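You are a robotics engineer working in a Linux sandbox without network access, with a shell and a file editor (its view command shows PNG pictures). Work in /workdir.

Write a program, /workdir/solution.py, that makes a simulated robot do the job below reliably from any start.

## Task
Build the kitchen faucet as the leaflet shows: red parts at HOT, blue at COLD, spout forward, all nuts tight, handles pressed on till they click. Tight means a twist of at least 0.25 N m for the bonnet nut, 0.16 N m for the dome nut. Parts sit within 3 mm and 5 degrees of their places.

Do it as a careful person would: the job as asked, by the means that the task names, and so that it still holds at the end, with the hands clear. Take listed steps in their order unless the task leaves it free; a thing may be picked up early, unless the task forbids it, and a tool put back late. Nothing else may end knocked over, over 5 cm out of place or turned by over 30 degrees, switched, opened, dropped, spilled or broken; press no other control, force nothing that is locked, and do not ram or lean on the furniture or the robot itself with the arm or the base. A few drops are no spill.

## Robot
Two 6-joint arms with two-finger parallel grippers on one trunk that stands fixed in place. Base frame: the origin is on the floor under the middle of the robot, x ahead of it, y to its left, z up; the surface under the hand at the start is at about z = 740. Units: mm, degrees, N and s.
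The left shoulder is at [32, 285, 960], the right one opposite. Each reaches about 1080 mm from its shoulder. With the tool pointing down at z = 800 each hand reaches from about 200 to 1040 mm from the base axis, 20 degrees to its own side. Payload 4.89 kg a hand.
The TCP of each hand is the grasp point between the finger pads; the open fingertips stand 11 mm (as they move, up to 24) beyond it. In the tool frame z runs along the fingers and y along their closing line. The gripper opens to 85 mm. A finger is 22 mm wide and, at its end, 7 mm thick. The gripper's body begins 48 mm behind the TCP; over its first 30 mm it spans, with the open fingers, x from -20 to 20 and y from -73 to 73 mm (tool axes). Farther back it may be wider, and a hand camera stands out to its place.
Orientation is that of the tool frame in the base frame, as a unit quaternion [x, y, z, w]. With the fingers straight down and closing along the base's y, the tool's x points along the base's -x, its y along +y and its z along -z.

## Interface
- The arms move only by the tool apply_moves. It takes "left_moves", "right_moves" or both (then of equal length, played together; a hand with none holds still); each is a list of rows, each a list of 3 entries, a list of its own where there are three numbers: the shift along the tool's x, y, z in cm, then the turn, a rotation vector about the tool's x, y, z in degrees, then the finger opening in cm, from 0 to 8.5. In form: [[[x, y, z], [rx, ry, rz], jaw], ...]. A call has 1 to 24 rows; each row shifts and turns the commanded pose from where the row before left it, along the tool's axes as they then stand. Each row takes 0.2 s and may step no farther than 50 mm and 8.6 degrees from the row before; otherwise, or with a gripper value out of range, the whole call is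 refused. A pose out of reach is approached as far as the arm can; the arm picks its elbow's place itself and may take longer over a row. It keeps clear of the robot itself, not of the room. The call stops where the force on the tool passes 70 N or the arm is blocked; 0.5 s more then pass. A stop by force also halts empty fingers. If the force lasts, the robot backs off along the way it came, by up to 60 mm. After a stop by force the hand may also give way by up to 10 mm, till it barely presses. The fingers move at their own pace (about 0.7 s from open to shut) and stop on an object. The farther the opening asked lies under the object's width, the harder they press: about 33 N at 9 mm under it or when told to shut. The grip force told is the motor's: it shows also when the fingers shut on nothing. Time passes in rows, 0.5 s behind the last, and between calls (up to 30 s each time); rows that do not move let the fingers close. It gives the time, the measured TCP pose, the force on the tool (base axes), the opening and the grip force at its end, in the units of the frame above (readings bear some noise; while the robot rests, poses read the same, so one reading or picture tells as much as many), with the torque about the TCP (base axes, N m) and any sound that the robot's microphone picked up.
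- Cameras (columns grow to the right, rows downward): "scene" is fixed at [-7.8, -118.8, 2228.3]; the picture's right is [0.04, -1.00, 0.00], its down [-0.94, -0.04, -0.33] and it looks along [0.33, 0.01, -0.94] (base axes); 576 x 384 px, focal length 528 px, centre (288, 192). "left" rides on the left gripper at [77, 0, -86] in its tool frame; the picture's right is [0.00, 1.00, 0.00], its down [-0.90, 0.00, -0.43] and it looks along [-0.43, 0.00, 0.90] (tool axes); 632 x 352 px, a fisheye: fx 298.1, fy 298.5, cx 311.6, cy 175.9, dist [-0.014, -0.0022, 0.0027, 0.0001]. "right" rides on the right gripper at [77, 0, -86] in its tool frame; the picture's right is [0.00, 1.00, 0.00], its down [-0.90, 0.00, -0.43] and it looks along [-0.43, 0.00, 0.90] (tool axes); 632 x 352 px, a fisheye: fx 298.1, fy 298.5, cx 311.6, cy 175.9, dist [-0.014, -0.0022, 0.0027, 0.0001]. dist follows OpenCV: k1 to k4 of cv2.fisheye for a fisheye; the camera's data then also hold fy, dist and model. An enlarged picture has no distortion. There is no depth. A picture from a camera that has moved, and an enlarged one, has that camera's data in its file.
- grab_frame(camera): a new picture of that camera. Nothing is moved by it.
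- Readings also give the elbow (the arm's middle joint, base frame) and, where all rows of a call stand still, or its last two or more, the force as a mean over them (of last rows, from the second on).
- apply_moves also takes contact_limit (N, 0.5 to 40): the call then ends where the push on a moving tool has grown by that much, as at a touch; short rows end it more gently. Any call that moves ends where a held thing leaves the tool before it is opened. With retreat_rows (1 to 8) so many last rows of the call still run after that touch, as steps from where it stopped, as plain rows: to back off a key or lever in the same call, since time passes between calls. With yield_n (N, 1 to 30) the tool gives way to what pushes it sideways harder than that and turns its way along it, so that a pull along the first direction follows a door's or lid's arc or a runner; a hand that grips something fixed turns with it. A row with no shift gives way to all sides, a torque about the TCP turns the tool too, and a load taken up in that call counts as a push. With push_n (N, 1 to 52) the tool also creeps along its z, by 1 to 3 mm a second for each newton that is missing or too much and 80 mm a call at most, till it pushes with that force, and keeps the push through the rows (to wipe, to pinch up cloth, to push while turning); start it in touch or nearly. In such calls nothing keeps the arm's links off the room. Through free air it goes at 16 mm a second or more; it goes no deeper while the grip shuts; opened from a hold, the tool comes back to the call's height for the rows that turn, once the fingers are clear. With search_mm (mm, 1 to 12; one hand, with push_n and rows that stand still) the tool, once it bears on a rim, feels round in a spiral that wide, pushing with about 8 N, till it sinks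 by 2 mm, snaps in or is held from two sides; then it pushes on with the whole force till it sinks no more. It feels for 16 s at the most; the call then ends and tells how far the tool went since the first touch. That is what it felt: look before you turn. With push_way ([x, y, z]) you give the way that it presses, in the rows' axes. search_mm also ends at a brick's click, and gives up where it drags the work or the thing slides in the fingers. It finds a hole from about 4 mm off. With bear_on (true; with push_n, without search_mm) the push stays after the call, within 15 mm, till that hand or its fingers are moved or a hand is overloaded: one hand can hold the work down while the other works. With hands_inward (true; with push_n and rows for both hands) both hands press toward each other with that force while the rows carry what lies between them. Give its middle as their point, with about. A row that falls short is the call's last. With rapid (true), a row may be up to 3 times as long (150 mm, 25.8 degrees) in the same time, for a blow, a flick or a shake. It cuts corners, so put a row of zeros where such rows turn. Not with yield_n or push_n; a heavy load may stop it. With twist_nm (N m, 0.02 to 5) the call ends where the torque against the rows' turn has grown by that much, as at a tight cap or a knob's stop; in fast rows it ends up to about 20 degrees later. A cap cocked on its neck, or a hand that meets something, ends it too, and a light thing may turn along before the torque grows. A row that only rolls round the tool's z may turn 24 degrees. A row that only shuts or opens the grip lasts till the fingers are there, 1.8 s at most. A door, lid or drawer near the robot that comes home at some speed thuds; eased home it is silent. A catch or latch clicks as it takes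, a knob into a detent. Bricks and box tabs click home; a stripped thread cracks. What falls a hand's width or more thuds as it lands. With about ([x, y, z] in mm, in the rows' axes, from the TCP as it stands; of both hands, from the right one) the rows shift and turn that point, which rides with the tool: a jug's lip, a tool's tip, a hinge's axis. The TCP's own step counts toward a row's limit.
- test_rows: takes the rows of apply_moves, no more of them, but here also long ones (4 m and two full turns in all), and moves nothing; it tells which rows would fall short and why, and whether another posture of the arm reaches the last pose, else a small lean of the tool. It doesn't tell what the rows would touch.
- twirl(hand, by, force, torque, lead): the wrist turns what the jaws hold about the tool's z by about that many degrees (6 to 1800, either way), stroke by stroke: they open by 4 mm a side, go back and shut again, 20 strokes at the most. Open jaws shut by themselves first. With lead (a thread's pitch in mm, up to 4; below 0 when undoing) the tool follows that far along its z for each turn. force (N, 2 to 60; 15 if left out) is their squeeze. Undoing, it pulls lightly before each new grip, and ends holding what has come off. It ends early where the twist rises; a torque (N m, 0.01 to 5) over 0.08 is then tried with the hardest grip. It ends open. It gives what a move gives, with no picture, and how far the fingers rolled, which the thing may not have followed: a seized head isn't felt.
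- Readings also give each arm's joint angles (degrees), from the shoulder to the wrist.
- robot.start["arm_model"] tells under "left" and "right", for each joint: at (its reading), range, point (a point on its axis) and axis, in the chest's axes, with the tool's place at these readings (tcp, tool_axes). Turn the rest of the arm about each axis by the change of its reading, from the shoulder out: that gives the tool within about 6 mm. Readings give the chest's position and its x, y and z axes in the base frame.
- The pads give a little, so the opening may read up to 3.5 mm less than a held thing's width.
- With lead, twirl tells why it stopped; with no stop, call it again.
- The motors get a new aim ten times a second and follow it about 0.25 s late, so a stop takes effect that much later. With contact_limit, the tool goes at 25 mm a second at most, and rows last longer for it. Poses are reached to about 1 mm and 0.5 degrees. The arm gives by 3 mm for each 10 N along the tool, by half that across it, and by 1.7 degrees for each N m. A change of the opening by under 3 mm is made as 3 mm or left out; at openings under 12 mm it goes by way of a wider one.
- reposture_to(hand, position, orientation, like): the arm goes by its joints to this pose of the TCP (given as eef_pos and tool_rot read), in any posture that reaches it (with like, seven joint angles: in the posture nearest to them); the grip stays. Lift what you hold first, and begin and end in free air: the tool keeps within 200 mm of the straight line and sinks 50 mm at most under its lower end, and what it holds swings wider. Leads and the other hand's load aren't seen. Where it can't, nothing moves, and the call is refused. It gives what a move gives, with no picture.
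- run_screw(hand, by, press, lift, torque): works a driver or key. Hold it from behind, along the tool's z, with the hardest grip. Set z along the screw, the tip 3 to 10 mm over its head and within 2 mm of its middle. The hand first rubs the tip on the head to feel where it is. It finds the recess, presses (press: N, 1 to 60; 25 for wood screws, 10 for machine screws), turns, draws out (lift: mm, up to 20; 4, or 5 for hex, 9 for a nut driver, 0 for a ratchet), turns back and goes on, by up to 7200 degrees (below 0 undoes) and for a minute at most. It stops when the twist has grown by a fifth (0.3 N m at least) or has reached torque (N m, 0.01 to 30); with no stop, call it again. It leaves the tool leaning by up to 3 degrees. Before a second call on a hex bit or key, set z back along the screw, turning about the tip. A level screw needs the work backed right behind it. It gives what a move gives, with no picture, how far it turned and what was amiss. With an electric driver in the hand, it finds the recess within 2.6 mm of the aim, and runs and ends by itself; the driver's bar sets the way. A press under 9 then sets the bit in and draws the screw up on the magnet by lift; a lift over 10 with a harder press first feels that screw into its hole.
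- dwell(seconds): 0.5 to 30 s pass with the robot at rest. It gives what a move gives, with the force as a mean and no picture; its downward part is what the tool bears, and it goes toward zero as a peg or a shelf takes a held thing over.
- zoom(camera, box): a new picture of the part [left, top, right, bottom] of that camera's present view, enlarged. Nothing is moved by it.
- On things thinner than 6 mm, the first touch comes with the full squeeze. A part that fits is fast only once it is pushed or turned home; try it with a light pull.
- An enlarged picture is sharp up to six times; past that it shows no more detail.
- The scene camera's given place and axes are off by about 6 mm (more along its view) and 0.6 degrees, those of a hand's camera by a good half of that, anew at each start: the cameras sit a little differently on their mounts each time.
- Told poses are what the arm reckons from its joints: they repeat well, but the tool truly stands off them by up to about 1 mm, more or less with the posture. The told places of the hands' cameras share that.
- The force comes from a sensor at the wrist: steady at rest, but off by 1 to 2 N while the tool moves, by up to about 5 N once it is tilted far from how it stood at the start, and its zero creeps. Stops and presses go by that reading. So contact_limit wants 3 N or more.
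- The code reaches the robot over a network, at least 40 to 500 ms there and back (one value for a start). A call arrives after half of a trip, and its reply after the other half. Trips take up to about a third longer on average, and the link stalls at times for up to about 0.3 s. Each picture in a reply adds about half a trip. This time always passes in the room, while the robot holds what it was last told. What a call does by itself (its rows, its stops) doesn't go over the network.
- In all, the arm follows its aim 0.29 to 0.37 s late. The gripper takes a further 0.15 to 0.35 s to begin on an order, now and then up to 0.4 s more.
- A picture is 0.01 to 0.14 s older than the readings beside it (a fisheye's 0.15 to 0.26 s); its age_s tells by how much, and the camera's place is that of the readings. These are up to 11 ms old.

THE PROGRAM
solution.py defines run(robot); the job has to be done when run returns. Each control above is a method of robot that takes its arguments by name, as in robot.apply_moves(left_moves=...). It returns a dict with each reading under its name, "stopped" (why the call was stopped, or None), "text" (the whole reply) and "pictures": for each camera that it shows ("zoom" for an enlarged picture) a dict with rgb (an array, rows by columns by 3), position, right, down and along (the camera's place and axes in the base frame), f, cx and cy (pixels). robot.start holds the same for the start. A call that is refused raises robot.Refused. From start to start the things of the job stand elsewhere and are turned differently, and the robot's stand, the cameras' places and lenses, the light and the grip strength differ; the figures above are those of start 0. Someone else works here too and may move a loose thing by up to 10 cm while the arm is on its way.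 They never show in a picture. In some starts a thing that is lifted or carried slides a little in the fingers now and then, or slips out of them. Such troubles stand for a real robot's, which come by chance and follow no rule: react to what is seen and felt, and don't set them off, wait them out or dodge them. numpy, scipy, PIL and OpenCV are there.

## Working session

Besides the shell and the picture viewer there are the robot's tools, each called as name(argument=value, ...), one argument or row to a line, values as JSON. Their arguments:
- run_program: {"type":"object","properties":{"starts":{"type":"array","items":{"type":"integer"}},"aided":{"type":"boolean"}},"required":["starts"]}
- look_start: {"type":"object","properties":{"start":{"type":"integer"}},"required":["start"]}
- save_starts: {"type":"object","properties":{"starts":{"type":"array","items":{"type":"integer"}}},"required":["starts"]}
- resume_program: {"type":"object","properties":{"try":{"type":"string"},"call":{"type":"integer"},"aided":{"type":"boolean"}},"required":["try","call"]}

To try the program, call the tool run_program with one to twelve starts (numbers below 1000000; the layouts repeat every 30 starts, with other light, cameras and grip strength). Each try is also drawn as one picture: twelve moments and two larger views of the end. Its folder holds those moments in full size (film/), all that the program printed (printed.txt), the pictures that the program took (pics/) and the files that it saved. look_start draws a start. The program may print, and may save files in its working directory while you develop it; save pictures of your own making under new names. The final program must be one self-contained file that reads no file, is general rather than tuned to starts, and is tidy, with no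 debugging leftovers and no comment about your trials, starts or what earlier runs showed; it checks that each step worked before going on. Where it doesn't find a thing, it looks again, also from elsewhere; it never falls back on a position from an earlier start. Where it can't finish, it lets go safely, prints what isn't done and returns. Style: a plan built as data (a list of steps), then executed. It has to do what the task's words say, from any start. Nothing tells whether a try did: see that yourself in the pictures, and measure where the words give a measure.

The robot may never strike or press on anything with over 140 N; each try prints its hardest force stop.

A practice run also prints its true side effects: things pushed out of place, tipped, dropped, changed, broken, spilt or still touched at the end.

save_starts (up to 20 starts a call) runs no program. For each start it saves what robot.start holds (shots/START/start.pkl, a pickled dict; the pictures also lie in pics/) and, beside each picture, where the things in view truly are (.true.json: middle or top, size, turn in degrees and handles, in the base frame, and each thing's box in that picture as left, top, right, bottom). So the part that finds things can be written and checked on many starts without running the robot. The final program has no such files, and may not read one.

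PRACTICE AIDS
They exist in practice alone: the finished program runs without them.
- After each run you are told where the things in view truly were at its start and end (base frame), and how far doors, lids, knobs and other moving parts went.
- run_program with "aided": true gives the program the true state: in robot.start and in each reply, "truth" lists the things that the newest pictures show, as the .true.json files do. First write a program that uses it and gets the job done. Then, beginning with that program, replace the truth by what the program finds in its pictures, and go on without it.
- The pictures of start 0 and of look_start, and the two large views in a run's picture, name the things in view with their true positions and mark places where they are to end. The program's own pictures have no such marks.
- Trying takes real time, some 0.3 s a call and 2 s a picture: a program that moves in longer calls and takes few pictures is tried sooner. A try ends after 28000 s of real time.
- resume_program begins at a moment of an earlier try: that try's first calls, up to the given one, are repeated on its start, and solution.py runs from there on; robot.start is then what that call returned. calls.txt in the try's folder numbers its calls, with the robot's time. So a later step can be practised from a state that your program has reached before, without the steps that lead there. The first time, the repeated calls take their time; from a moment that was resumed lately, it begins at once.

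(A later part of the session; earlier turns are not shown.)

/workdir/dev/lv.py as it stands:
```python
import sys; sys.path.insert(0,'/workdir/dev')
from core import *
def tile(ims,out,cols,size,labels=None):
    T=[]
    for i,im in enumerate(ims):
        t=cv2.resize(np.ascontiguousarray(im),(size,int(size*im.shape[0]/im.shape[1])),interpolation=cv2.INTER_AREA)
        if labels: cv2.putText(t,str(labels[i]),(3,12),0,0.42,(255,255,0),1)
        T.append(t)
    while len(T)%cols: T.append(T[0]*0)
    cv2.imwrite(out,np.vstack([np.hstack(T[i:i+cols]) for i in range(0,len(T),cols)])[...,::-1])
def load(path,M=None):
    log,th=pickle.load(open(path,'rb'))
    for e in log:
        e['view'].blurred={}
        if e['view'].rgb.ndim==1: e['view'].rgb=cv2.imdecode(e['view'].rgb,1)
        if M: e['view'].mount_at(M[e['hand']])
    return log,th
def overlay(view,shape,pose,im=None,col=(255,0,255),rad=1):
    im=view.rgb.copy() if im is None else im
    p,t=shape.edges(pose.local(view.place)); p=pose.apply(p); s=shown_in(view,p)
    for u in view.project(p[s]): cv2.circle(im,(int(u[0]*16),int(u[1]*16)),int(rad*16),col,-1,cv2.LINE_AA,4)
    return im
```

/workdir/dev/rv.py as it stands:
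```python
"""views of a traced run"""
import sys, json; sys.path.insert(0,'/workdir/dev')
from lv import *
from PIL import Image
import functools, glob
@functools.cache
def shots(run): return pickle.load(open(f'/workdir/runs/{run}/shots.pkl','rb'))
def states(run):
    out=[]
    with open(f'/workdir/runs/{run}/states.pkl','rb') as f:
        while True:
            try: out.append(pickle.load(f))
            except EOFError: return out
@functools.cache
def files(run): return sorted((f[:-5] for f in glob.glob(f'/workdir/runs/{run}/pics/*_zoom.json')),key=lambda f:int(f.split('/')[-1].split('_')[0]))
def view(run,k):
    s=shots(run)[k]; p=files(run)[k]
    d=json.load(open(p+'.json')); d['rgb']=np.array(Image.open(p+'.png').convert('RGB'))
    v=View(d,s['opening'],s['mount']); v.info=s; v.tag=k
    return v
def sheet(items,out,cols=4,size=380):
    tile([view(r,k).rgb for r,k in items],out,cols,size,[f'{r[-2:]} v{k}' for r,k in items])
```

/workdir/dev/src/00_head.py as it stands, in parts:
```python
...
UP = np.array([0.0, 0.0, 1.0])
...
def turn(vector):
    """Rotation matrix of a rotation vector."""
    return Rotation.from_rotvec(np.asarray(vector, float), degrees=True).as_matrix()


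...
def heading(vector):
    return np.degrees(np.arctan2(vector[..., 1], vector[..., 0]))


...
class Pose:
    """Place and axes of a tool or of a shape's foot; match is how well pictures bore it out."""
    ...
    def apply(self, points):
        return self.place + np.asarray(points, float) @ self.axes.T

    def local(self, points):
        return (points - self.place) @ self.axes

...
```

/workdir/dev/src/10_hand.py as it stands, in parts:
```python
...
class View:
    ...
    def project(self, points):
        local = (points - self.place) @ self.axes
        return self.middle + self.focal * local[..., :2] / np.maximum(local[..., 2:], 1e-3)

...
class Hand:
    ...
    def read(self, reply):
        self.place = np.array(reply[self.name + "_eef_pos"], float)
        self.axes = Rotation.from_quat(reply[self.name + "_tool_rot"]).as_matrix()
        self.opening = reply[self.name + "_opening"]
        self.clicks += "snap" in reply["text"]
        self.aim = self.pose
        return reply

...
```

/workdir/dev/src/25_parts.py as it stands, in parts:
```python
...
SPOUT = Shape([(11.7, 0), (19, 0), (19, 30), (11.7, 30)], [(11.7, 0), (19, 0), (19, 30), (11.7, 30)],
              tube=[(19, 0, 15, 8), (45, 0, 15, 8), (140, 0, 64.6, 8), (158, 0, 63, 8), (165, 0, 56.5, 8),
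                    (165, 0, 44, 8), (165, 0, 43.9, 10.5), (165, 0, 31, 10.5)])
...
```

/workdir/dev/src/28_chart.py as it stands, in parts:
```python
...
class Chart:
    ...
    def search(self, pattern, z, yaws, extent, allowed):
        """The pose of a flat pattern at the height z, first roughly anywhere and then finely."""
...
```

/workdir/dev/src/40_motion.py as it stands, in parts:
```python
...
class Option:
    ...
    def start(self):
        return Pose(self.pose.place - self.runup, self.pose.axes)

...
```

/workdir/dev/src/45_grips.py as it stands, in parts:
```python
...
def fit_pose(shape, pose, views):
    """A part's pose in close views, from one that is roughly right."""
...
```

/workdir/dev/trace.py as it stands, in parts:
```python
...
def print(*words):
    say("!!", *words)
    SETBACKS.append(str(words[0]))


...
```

run_program(
  starts=[32],
  aided=true,
)

```text
start 32: the program ran to its end; ended at 226 s after 144 calls; force stops 0; side effects: none; picture: runs/020_start32/film.png
truly, at the start (base frame, mm): faucet body middle [544.0, 71.0, 789.0], turned -90.0 degrees; seat washer middle [451.0, 328.0, 743.0], turned -144.0 degrees; hot cartridge middle [363.0, -111.0, 763.0], turned -33.0 degrees; valve cover middle [578.0, 297.0, 758.0], turned -60.0 degrees; seat washer middle [337.0, 176.0, 743.0], turned 167.0 degrees; cold cartridge middle [323.0, 334.0, 763.0], turned -50.0 degrees; valve cover middle [342.0, -179.0, 758.0], turned -32.0 degrees; slip ring middle [370.0, 99.0, 757.0], turned -101.0 degrees; swing spout middle [551.0, -338.0, 766.0], turned -113.0 degrees; slip ring middle [357.0, 31.0, 757.0], turned -101.0 degrees; bonnet nut middle [423.0, 240.0, 747.0], turned -98.0 degrees; hot handle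 middle [343.0, -343.0, 753.0], turned 12.0 degrees; bonnet nut middle [498.0, -156.0, 747.0], turned -80.0 degrees; cold handle middle [322.0, 263.0, 753.0], turned 76.0 degrees; dome nut middle [562.0, 466.0, 751.0], turned 76.0 degrees; spout rest middle [616.0, -275.0, 763.0], turned -84.0 degrees
truly, at the end (base frame, mm): faucet body middle [544.0, 71.0, 789.0], turned -90.0 degrees; seat washer middle [544.0, 171.0, 797.0], turned -153.0 degrees; hot cartridge middle [363.0, -111.0, 763.0], turned -33.0 degrees; valve cover middle [578.0, 297.0, 758.0], turned -60.0 degrees; seat washer middle [371.0, 417.0, 743.0], turned -158.0 degrees; cold cartridge middle [323.0, 334.0, 763.0], turned -50.0 degrees; valve cover middle [342.0, -179.0, 758.0], turned -32.0 degrees; slip ring middle [370.0, 99.0, 757.0], turned -101.0 degrees; swing spout middle [551.0, -338.0, 766.0], turned -113.0 degrees; slip ring middle [357.0, 31.0, 757.0], turned -101.0 degrees; bonnet nut middle [423.0, 240.0, 747.0], turned -98.0 degrees; hot handle middle [343.0, -343.0, 753.0], turned 12.0 degrees; bonnet nut middle [498.0, -156.0, 747.0], turned -80.0 degrees; cold handle middle [322.0, 263.0, 753.0], turned 76.0 degrees; dome nut middle [562.0, 466.0, 751.0], turned 76.0 degrees
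0 setbacks; Not done: mount the seat washer at COLD; mount the hot cartr; real 187 cpu 24 MB 395
```

```bash
cd /workdir && tail -22 runs/020_start32/log.txt | cut -c1-160; awk '$1>=86' runs/020_start32/moves.txt | cut -c1-150
```

```text
[46s c38] == calibrate the left camera
[91s c63]   mount [ 346.  126. -993.    1.   29.  -40.] from 9 
[91s c63] == calibrate the right camera
[131s c88]   mount [-400.  142.  819.   10.   -3.    8.] from 9 
[131s c88] == chart the table
[131s c88]   chart body[544.  70.]1.13 board[364.  64.]0.88 rest[ 618. -274.]0.83 leaflet[670. 166.]1.13 | swing_spout[ 628. -371.]0.77 hot_handle[ 344. -344.]1
[131s c88] == mount the seat washer at HOT
[152s c96]    fit [337.8 175.1 739.9] tilt 0.0 m 0.90 v30,31 
[152s c96]   inspect true [337.0, 176.0, 743.0] tilt 0 
[160s c100]   straddle left [337.8 175.  739.8] tilt 0.0 m 0.92 tool [330.  177.2 766.9] yaw -16 tilt 0 jaw 33 v32 
[162s c102]   grasp open 18.4 held [-6.6 -0.1 24.9] m 0.96 slant 0 able ['left', 'right'] 
[162s c102]   NO OPTION of 24 
[173s c107]   set down [370.4 417.1 740. ] tilt 0.0 m 0.00 tool tilt 0 yaw 20 
[179s c113]    fit [451.8 327.  739.4] tilt 0.0 m 0.98 v34,35 
[179s c113]   inspect true [451.0, 328.0, 743.0] tilt 0 
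[195s c119]   straddle right [451.8 327.1 739.5] tilt 0.0 m 0.77 tool [451.7 327.6 767.6] yaw 90 tilt 0 jaw 33 v36 
[197s c121]   grasp open 18.0 held [-0.4  0.1 28.1] m 0.88 slant 0 able ['right'] 
[203s c126]   seat [545.  170.5 790. ] yaw 75 v38 
[205s c128]    watch [545.3 170.7 816.8] tilt 0.2 m 0.92 held [-0.4 -0.1 28.1] v39 
[208s c130]   lower ok [545.1 171.7 811.3] 
[215s c138]   sits True true [544.0, 171.0, 797.0] tilt 0 
[226s c144] !! Not done: mount the seat washer at COLD; mount the hot cartridge at HOT; mount the cold cartridge at COLD; mount the bonnet nut at HOT; tighten t
87 131.1 right 16 aim [495.3 -30.1 880. ] off [0.1 0.1 0.2] jaw 85.0 85.1 F [0.0, 0.2, 0.0] 0.1  
88 view 29 right place [495.6 -30.1 880.3] aim [495.4 -30.1 880.1]
89 144.3 right 24 aim [ 380. -520. 1080.] off [-1.2  0.1 -1.4] jaw 85.0 85.1 F [0.3, 0.6, -0.4] 0.2  
90 145.4 right 2 aim [ 378.8 -519.9 1078.6] off [ 0.1  0.1 -0.1] jaw 85.0 85.1 F [0.2, 0.5, -0.5] 0.1  
92 149.3 left 15 aim [395.  178.7 860. ] off [-0.2  0.4  0.7] jaw 85.0 85.1 F [0.4, 0.2, 0.6] 0.0  
93 view 30 left place [395.5 177.5 858.5] aim [395.2 178.2 859.4]
95 151.8 left 7 aim [307.  128.1 860. ] off [-0.5  1.7  1.9] jaw 85.0 85.1 F [0.0, -0.2, 0.4] 0.0  
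96 view 31 left place [307.2 128.1 859.8] aim [306.8 129.1 861.1]
98 156.6 left 12 aim [330.1 177.2 807.3] off [0.  0.2 0.9] jaw 33.4 34.0 F [0.2, -0.3, 0.3] 0.0  
99 view 32 left place [331.  176.3 806.1] aim [330.5 177.  807.4]
100 160.4 left 14 aim [330.1 177.1 767.2] off [-0.1  0.1 -0.3] jaw 33.4 34.0 F [0.2, 0.2, 0.4] 0.1 {'contact_limit': 6.0} 
101 161.8 left 1 aim [330.1 177.1 767.2] off [-0.1  0.1 -0.2] jaw 15.4 18.4 F [0.1, 0.2, 0.6] 6.8  
102 view 33 left place [331.  176.1 764.7] aim [330.4 176.7 766.2]
104 167.2 left 18 aim [364.6 414.1 789.9] off [-0.9  0.7  2.1] jaw 15.4 18.0 F [-0.7, 0.1, 0.1] 8.6  
105 170.0 left 9 aim [364.6 414.1 763.9] off [-0.6  0.8  2.9] jaw 15.4 18.0 F [-0.1, -0.3, 1.0] 8.5 {'contact_limit': 4.0} stopped in row 9 (left hand
106 171.3 left 1 aim [364.6 414.1 766.8] off [-0.6  0.8  0. ] jaw 28.4 28.4 F [-0.2, -0.3, 0.9] 0.0  
107 173.1 left 5 aim [364.4 414.  811.8] off [-1.2  0.4  0. ] jaw 28.4 28.4 F [0.4, -0.2, 0.2] 0.1  
109 176.3 left 11 aim [458.8 384.6 860. ] off [-0.7  0.1  0. ] jaw 85.0 85.1 F [0.3, -0.1, -0.3] 0.0  
110 view 34 left place [458.9 384.2 857.6] aim [458.9 384.4 859. ]
112 178.9 left 7 aim [493.9 289.4 860. ] off [-0.6  0.6  0.8] jaw 85.0 85.1 F [-0.1, -0.5, 0.2] 0.1  
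113 view 35 left place [494.5 289.6 858.8] aim [494.2 289.5 859.5]
114 182.6 left 12 aim [ 380.  520. 1080.] off [-0.4  1.5  0.7] jaw 85.0 85.1 F [0.0, -0.3, 0.4] 0.0  
116 188.3 right 24 aim [439.2 181.  860. ] off [-1.4  1.7  3.1] jaw 33.4 34.0 F [0.7, 0.0, 0.5] 0.0  
117 191.2 right 11 aim [450.5 328.7 809.8] off [-0.7  0.4  1.2] jaw 33.4 34.0 F [-0.2, -0.6, 0.8] 0.0  
118 view 36 right place [450.1 328.8 811.3] aim [449.9 329.  811.1]
119 195.2 right 15 aim [451.8 327.1 766.9] off [-0.1  0.5  0.7] jaw 33.4 34.0 F [0.3, -0.6, -0.1] 0.1 {'contact_limit': 6.0} 
120 196.6 right 1 aim [451.8 327.1 766.9] off [-0.1  0.5  0.8] jaw 15.4 18.0 F [0.5, -0.4, 0.1] 8.6  
121 view 37 right place [451.8 327.5 767.6] aim [451.8 327.2 767.2]
123 200.6 right 14 aim [543.8 169.5 867.1] off [-0.2  0.8  0.4] jaw 15.4 18.0 F [0.3, 0.1, -0.1] 8.9  
125 202.7 right 5 aim [553.  206.1 867.8] off [-0.5 -0.2  0.6] jaw 15.4 18.0 F [0.4, -0.5, 0.2] 8.5  
126 view 38 right place [552.7 205.6 868.3] aim [552.9 205.9 868. ]
127 205.1 right 7 aim [544.8 170.  845.1] off [-0.2  0.7 -0.1] jaw 15.4 18.0 F [-0.5, -0.2, -0.1] 9.1  
128 view 39 right place [545.  170.2 844.9] aim [544.9 170.1 845. ]
129 206.8 right 4 aim [544.7 170.1 845.1] off [-0.1  0.6 -0.1] jaw 15.4 18.0 F [-0.4, -0.2, -0.1] 8.3  
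130 207.9 right 2 aim [544.7 170.1 839.5] off [ 0.1  1.  -0.1] jaw 15.4 18.0 F [1.1, 0.1, 0.1] 8.4 {'contact_limit': 4.0} 
131 209.2 right 1 aim [544.7 170.1 839.5] off [ 0.1  1.  -0.2] jaw 28.4 28.4 F [0.9, -0.1, 0.4] 0.2  
132 211.0 right 5 aim [544.5 169.8 884.5] off [-0.1  0.4 -0.3] jaw 28.4 28.4 F [0.4, -0.2, -0.1] 0.0  
134 213.0 right 5 aim [514.1 215.3 875.9] off [0.1 0.6 0.4] jaw 85.0 85.1 F [0.4, -0.5, 0.7] 0.0  
135 view 40 right place [514.6 215.7 876.1] aim [514.3 215.5 876. ]
137 215.3 right 6 aim [593.9 194.2 875.9] off [-0.3 -0.1  0.2] jaw 85.0 85.1 F [0.2, -0.5, -0.1] 0.0  
138 view 41 right place [594.1 193.8 876.1] aim [594.  194.1 876. ]
139 216.4 left 1 aim [ 380.  520. 1080.] off [-0.5  1.6  0.7] jaw 85.0 85.1 F [-0.1, -0.1, 0.5] 0.1  
140 217.3 left 1 aim [ 380.  520. 1080.] off [-0.5  1.6  0.7] jaw 85.0 85.1 F [0.2, -0.3, 0.3] 0.1  
141 218.3 right 1 aim [594.  194.1 876. ] off [-0.5  0.   0.1] jaw 85.0 85.1 F [-0.1, -0.5, 0.0] 0.0  
142 219.2 right 1 aim [594.  194.1 876. ] off [-0.5  0.1  0.2] jaw 85.0 85.1 F [0.1, -0.5, -0.1] 0.0  
143 224.8 right 24 aim [ 388.5 -491.4 1071.8] off [-0.2  0.2  0.1] jaw 85.0 85.1 F [0.1, -0.5, 0.0] 0.1  
144 226.3 right 4 aim [ 379.8 -519.8 1079.8] off [0.5 0.5 0.5] jaw 85.0 85.1 F [0.5, -0.2, -0.6] 0.1  
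```

```bash
cd /workdir && cat > /tmp/t.py <<'EOF'
import re,sys,numpy as np
np.set_printoptions(precision=1,suppress=True)
last={}
for l in open(f'runs/{sys.argv[1]}/moves.txt'):
    v=[np.array(x.split(),float) for x in re.findall(r'\[([-\d. ]+)\]',l)]
    w=l.split()
    if w[1]=='view':
        if w[3] in last: print(w[2],w[3],v[0],v[0]-last.pop(w[3]))
    else: last[w[2]]=v[0]+v[1]
EOF
python3 /tmp/t.py 020_start32 | head -30; cat runs/020_start32/pics/000_left.json | cut -c1-60; head -3 runs/020_start32/moves.txt
```

```text
0 left [ 380.4  429.  1077.4] [ 0.8 -0.8 -2.2]
1 left [ 580.5  429.9 1078.3] [ 1.  -0.6 -2.4]
2 left [ 780.6  430.9 1079.1] [ 1.3 -0.8 -2.2]
3 left [ 781.6  140.  1078.2] [ 1.  -1.2 -2.8]
4 left [ 580.4  139.4 1079.2] [ 0.8 -0.8 -2.4]
5 left [ 381.   140.3 1079.1] [ 1.3 -1.  -2.3]
6 right [ 379.9 -430.5 1080.2] [ 0.2 -0.5 -0.2]
7 right [ 580.1 -430.3 1080.3] [ 0.2 -0.2  0. ]
8 right [ 780.  -431.  1080.5] [ 0.  -0.1  0.2]
9 right [ 781.6 -140.3 1080.7] [ 0.2 -0.2  0.1]
10 right [ 580.7 -139.2 1080.9] [0.2 0.  0.2]
11 right [ 380.1 -140.  1080.3] [ 0.  -0.2 -0.3]
12 left [496.9 111.7 997.2] [ 0.2 -1.7 -2.4]
14 left [496.6  24.8 998.6] [ 0.3  0.2 -2.5]
16 left [494.6 -29.6 869.5] [ 0.2 -0.2 -2.6]
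17 left [495.8 -30.8 850.1] [ 0.9 -0.9 -2.3]
18 left [497.9 166.4 879.8] [ 0.2 -1.7 -2.2]
19 left [498.7 167.9 850. ] [ 1.  -0.8 -2.1]
20 left [497.7 168.7 880.1] [-0.1 -0.1 -2.4]
21 right [497.2  23.8 999.7] [ 0.4 -0.6  0.2]
23 right [ 497.3  114.5 1000.3] [0.6 0.  0.1]
25 right [499.5 167.9 869.8] [0.3 0.  0.2]
26 right [498.9 167.7 850.1] [ 0.2 -0.3  0.3]
27 right [494.8 -29.7 879.8] [ 0.2 -0.1  0. ]
28 right [494.1 -29.7 850.3] [ 0.1 -0.1  0.2]
29 right [495.6 -30.1 880.3] [ 0.2 -0.1  0.1]
30 left [395.5 177.5 858.5] [ 0.7 -1.6 -2.2]
31 left [307.2 128.1 859.8] [ 0.7 -1.7 -2.1]
32 left [331.  176.3 806.1] [ 0.9 -1.1 -2.1]
33 left [331.  176.1 764.7] [ 1.  -1.1 -2.3]
{"position": [500.2, 289.6, 1208.4], "right": [-0.0011, 1.0,
1 4.8 right 20 aim [ 380. -520. 1080.] off [-0.2  0.3 -0.2] jaw 85.0 85.1 F [0.2, 0.1, -0.1] 0.1  
3 8.1 left 12 aim [ 380.  430. 1080.] off [-0.4 -0.2 -0.4] jaw 85.0 85.1 F [-0.4, -0.5, 0.2] 0.1  
4 view 0 left place [ 380.4  429.  1077.4] aim [ 380.2  429.6 1079. ]
```

save_starts(
  starts=[32,37,38,36],
)

```text
shots/32: start.pkl, pics/000_scene.true.json, pics/000_right.true.json, pics/000_left.true.json
shots/37: start.pkl, pics/000_scene.true.json, pics/000_right.true.json, pics/000_left.true.json
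shots/38: start.pkl, pics/000_scene.true.json, pics/000_right.true.json, pics/000_left.true.json
shots/36: start.pkl, pics/000_scene.true.json, pics/000_right.true.json, pics/000_left.true.json
```

```bash
cd /workdir && python3 -c "
import sys; sys.path.insert(0,'dev')
from rv import *
for f in ['shots/%d/start.pkl'%k for k in (32,36,37,38)]:
    s=pickle.load(open(f,'rb')); o=[]
    for h in ('left','right'):
        P=Pose(np.array(s[h+'_eef_pos']),Rotation.from_quat(s[h+'_tool_rot']).as_matrix()); c=s['pictures'][h]
        o+=[P.local(np.array(c['position']))]
    print(f,*o)
print(s['text'][:1500])
"; cat runs/020_start32/pics/000_left.json runs/018_start32/pics/000_left.json shots/32/pics/000_left.json | cut -c1-60
```

```text
shots/32/start.pkl [ 75.53  -0.5  -83.75] [ 76.43   0.05 -86.25]
shots/36/start.pkl [ 76.9  -0.7 -85.9] [ 76.4   -0.15 -86.1 ]
shots/37/start.pkl [ 76.8  -0.5 -85.9] [ 76.57  -0.07 -86.15]
shots/38/start.pkl [ 75.6   0.5 -84.2] [ 76.7   0.1 -86.3]
time_s: 0.0
left_eef_pos: [522.4, 204.1, 1103.7]
left_tool_rot: [0.0, 1.0, 0.0, 0.0]
left_wrist_force: [0.0, 0.0, 0.0]
left_ft_torque: [0.0, 0.0, 0.0]
left_opening: 85.3
left_grasp_force: 0.0
left_joint angles: [9.8, 0.3, 0.0, 95.4, 95.8, 90.0, 9.9]
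left_elbow: [60.9, 413.0, 1384.8]
right_eef_pos: [586.2, -342.1, 1051.2]
right_tool_rot: [0.0, 1.0, 0.0, 0.0]
right_wrist_force: [0.0, 0.0, 0.0]
right_ft_torque: [0.0, 0.0, 0.0]
right_opening: 85.3
right_grasp_force: 0.0
right_joint angles: [-6.2, 4.5, 0.0, 98.9, 103.4, 90.0, -6.2]
right_elbow: [93.9, -416.9, 1383.9]
chest position: [-0.0, 0.2, 960.0]
chest axes: [[1.0, 0.0004, 0.0], [-0.0004, 1.0, 0.0], [0.0, 0.0, 1.0]]
{"position": [500.2, 289.6, 1208.4], "right": [-0.0011, 1.0,
```

```bash
cd /workdir && cat > dev/pairs.py <<'EOF'
"""stereo inspections in traced runs: run, step title, view numbers, fitted place, truth"""
import sys,re; sys.path.insert(0,'/workdir/dev')
from rv import *
import os
def logname(run): return f'/workdir/runs/{run}/'+('log.txt' if os.path.exists(f'/workdir/runs/{run}/log.txt') else 'printed.txt')
def vec(s): return np.array(s.replace(',',' ').split(),float)
def records(run):
    out=[]; title=None; L=open(logname(run)).read().split('\n')
    for i,l in enumerate(L):
        if '] == ' in l: title=l.split('== ')[1]; nth=sum(('== '+title) in x for x in L[:i])
        m=re.search(r'(fit|swing) \[(.*?)\] tilt (\S+) m (\S+) .*v(\d+),(\d+)',l)
        if m:
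            nxt=[x for x in L[i+1:i+4] if 'inspect' in x or 'sits' in x or 'straddle' in x]
            t=re.search(r'true \[(.*?)\] tilt (\S+)',nxt[0]) if nxt else None
            kind='sits' if nxt and 'sits' in nxt[0] else 'inspect' if nxt and 'inspect' in nxt[0] else 'work'
            out.append(dict(run=run,title=title,nth=nth,place=vec(m[2]),tilt=float(m[3]),match=float(m[4]),views=(int(m[5]),int(m[6])),kind=kind,
                            true=vec(t[1]) if t else None,true_tilt=float(t[2]) if t else None,said=bool(nxt) and 'sits True' in nxt[0]))
    return out
EOF
cat > /tmp/t.py <<'EOF'
import sys; sys.path.insert(0,'/workdir/dev')
from pairs import *
R=[r for s in (31,33,34,35,38,40) for r in records(f'018_start{s}') if 'spout at' in r['title'] and r['kind']=='inspect']
print(len(R))
ims=[]
for r in R[::4][:8]:
    vs=[view(r['run'],k) for k in r['views']]
    mid=vs[0].info['point']; d=r['true']-r['place']; yaw=heading(d)
    g=Pose(r['place'],turn(UP*yaw)@turn([0,r['true_tilt'],0]))
    p=fit_pose(SPOUT,g,vs); print(r['run'],r['views'],p.place,round(p.tilt),r['true_tilt'],round(p.match,2),p.apply(SPOUT.middle),r['true'], p.local(r['true']))
    v=vs[0]; im=overlay(v,SPOUT,p,rad=0.6); c=v.project(p.apply(SPOUT.middle)); a=heading(v.project(p.apply([160,0,40]))-v.project(p.apply([0,0,15])))
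    M=cv2.getRotationMatrix2D(tuple(c),a,1.9); M[:,2]+=np.array([390,110])-c
    ims.append(cv2.warpAffine(im,M,(780,220)))
tile(ims,'/tmp/a.png',2,780)
EOF
python3 /tmp/t.py
```

```text
30
018_start31 (139, 140) [ 440.03 -289.59  759.77] 18 17.0 0.56 [ 353.67 -317.05  773.13] [ 359. -317.  775.] [77.15  1.8  39.93]
018_start31 (203, 204) [ 440.26 -289.61  759.69] 18 17.0 0.53 [ 353.9  -317.11  773.01] [ 359. -317.  775.] [77.3   1.68 40.11]
018_start34 (235, 236) [ 427.16 -357.23  741.28] 13 12.0 0.56 [ 408.8  -269.82  761.59] [ 408. -274.  766.] [77.69  1.65 43.22]
018_start35 (222, 223) [468.57 242.92 741.09] 12 12.0 0.62 [379.62 243.97 762.93] [383. 244. 766.] [78.56 -0.11 42.1 ]
018_start35 (296, 297) [446.55 238.61 741.97] 12 12.0 0.59 [357.54 238.48 763.6 ] [362. 238. 766.] [77.63  0.45 41.22]
018_start38 (456, 457) [654.34 263.1  742.88] 10 12.0 0.64 [566.05 264.32 767.21] [570. 262. 766.] [78.79  2.27 37.9 ]
018_start40 (195, 196) [ 506.83 -215.93  741.86] 13 12.0 0.53 [ 489.72 -303.38  763.08] [ 489. -300.  766.] [78.74 -1.18 42.02]
018_start40 (271, 272) [593.69 262.26 743.5 ] 12 12.0 0.51 [504.71 260.97 765.22] [507. 263. 766.] [80.06 -1.97 40.11]
```

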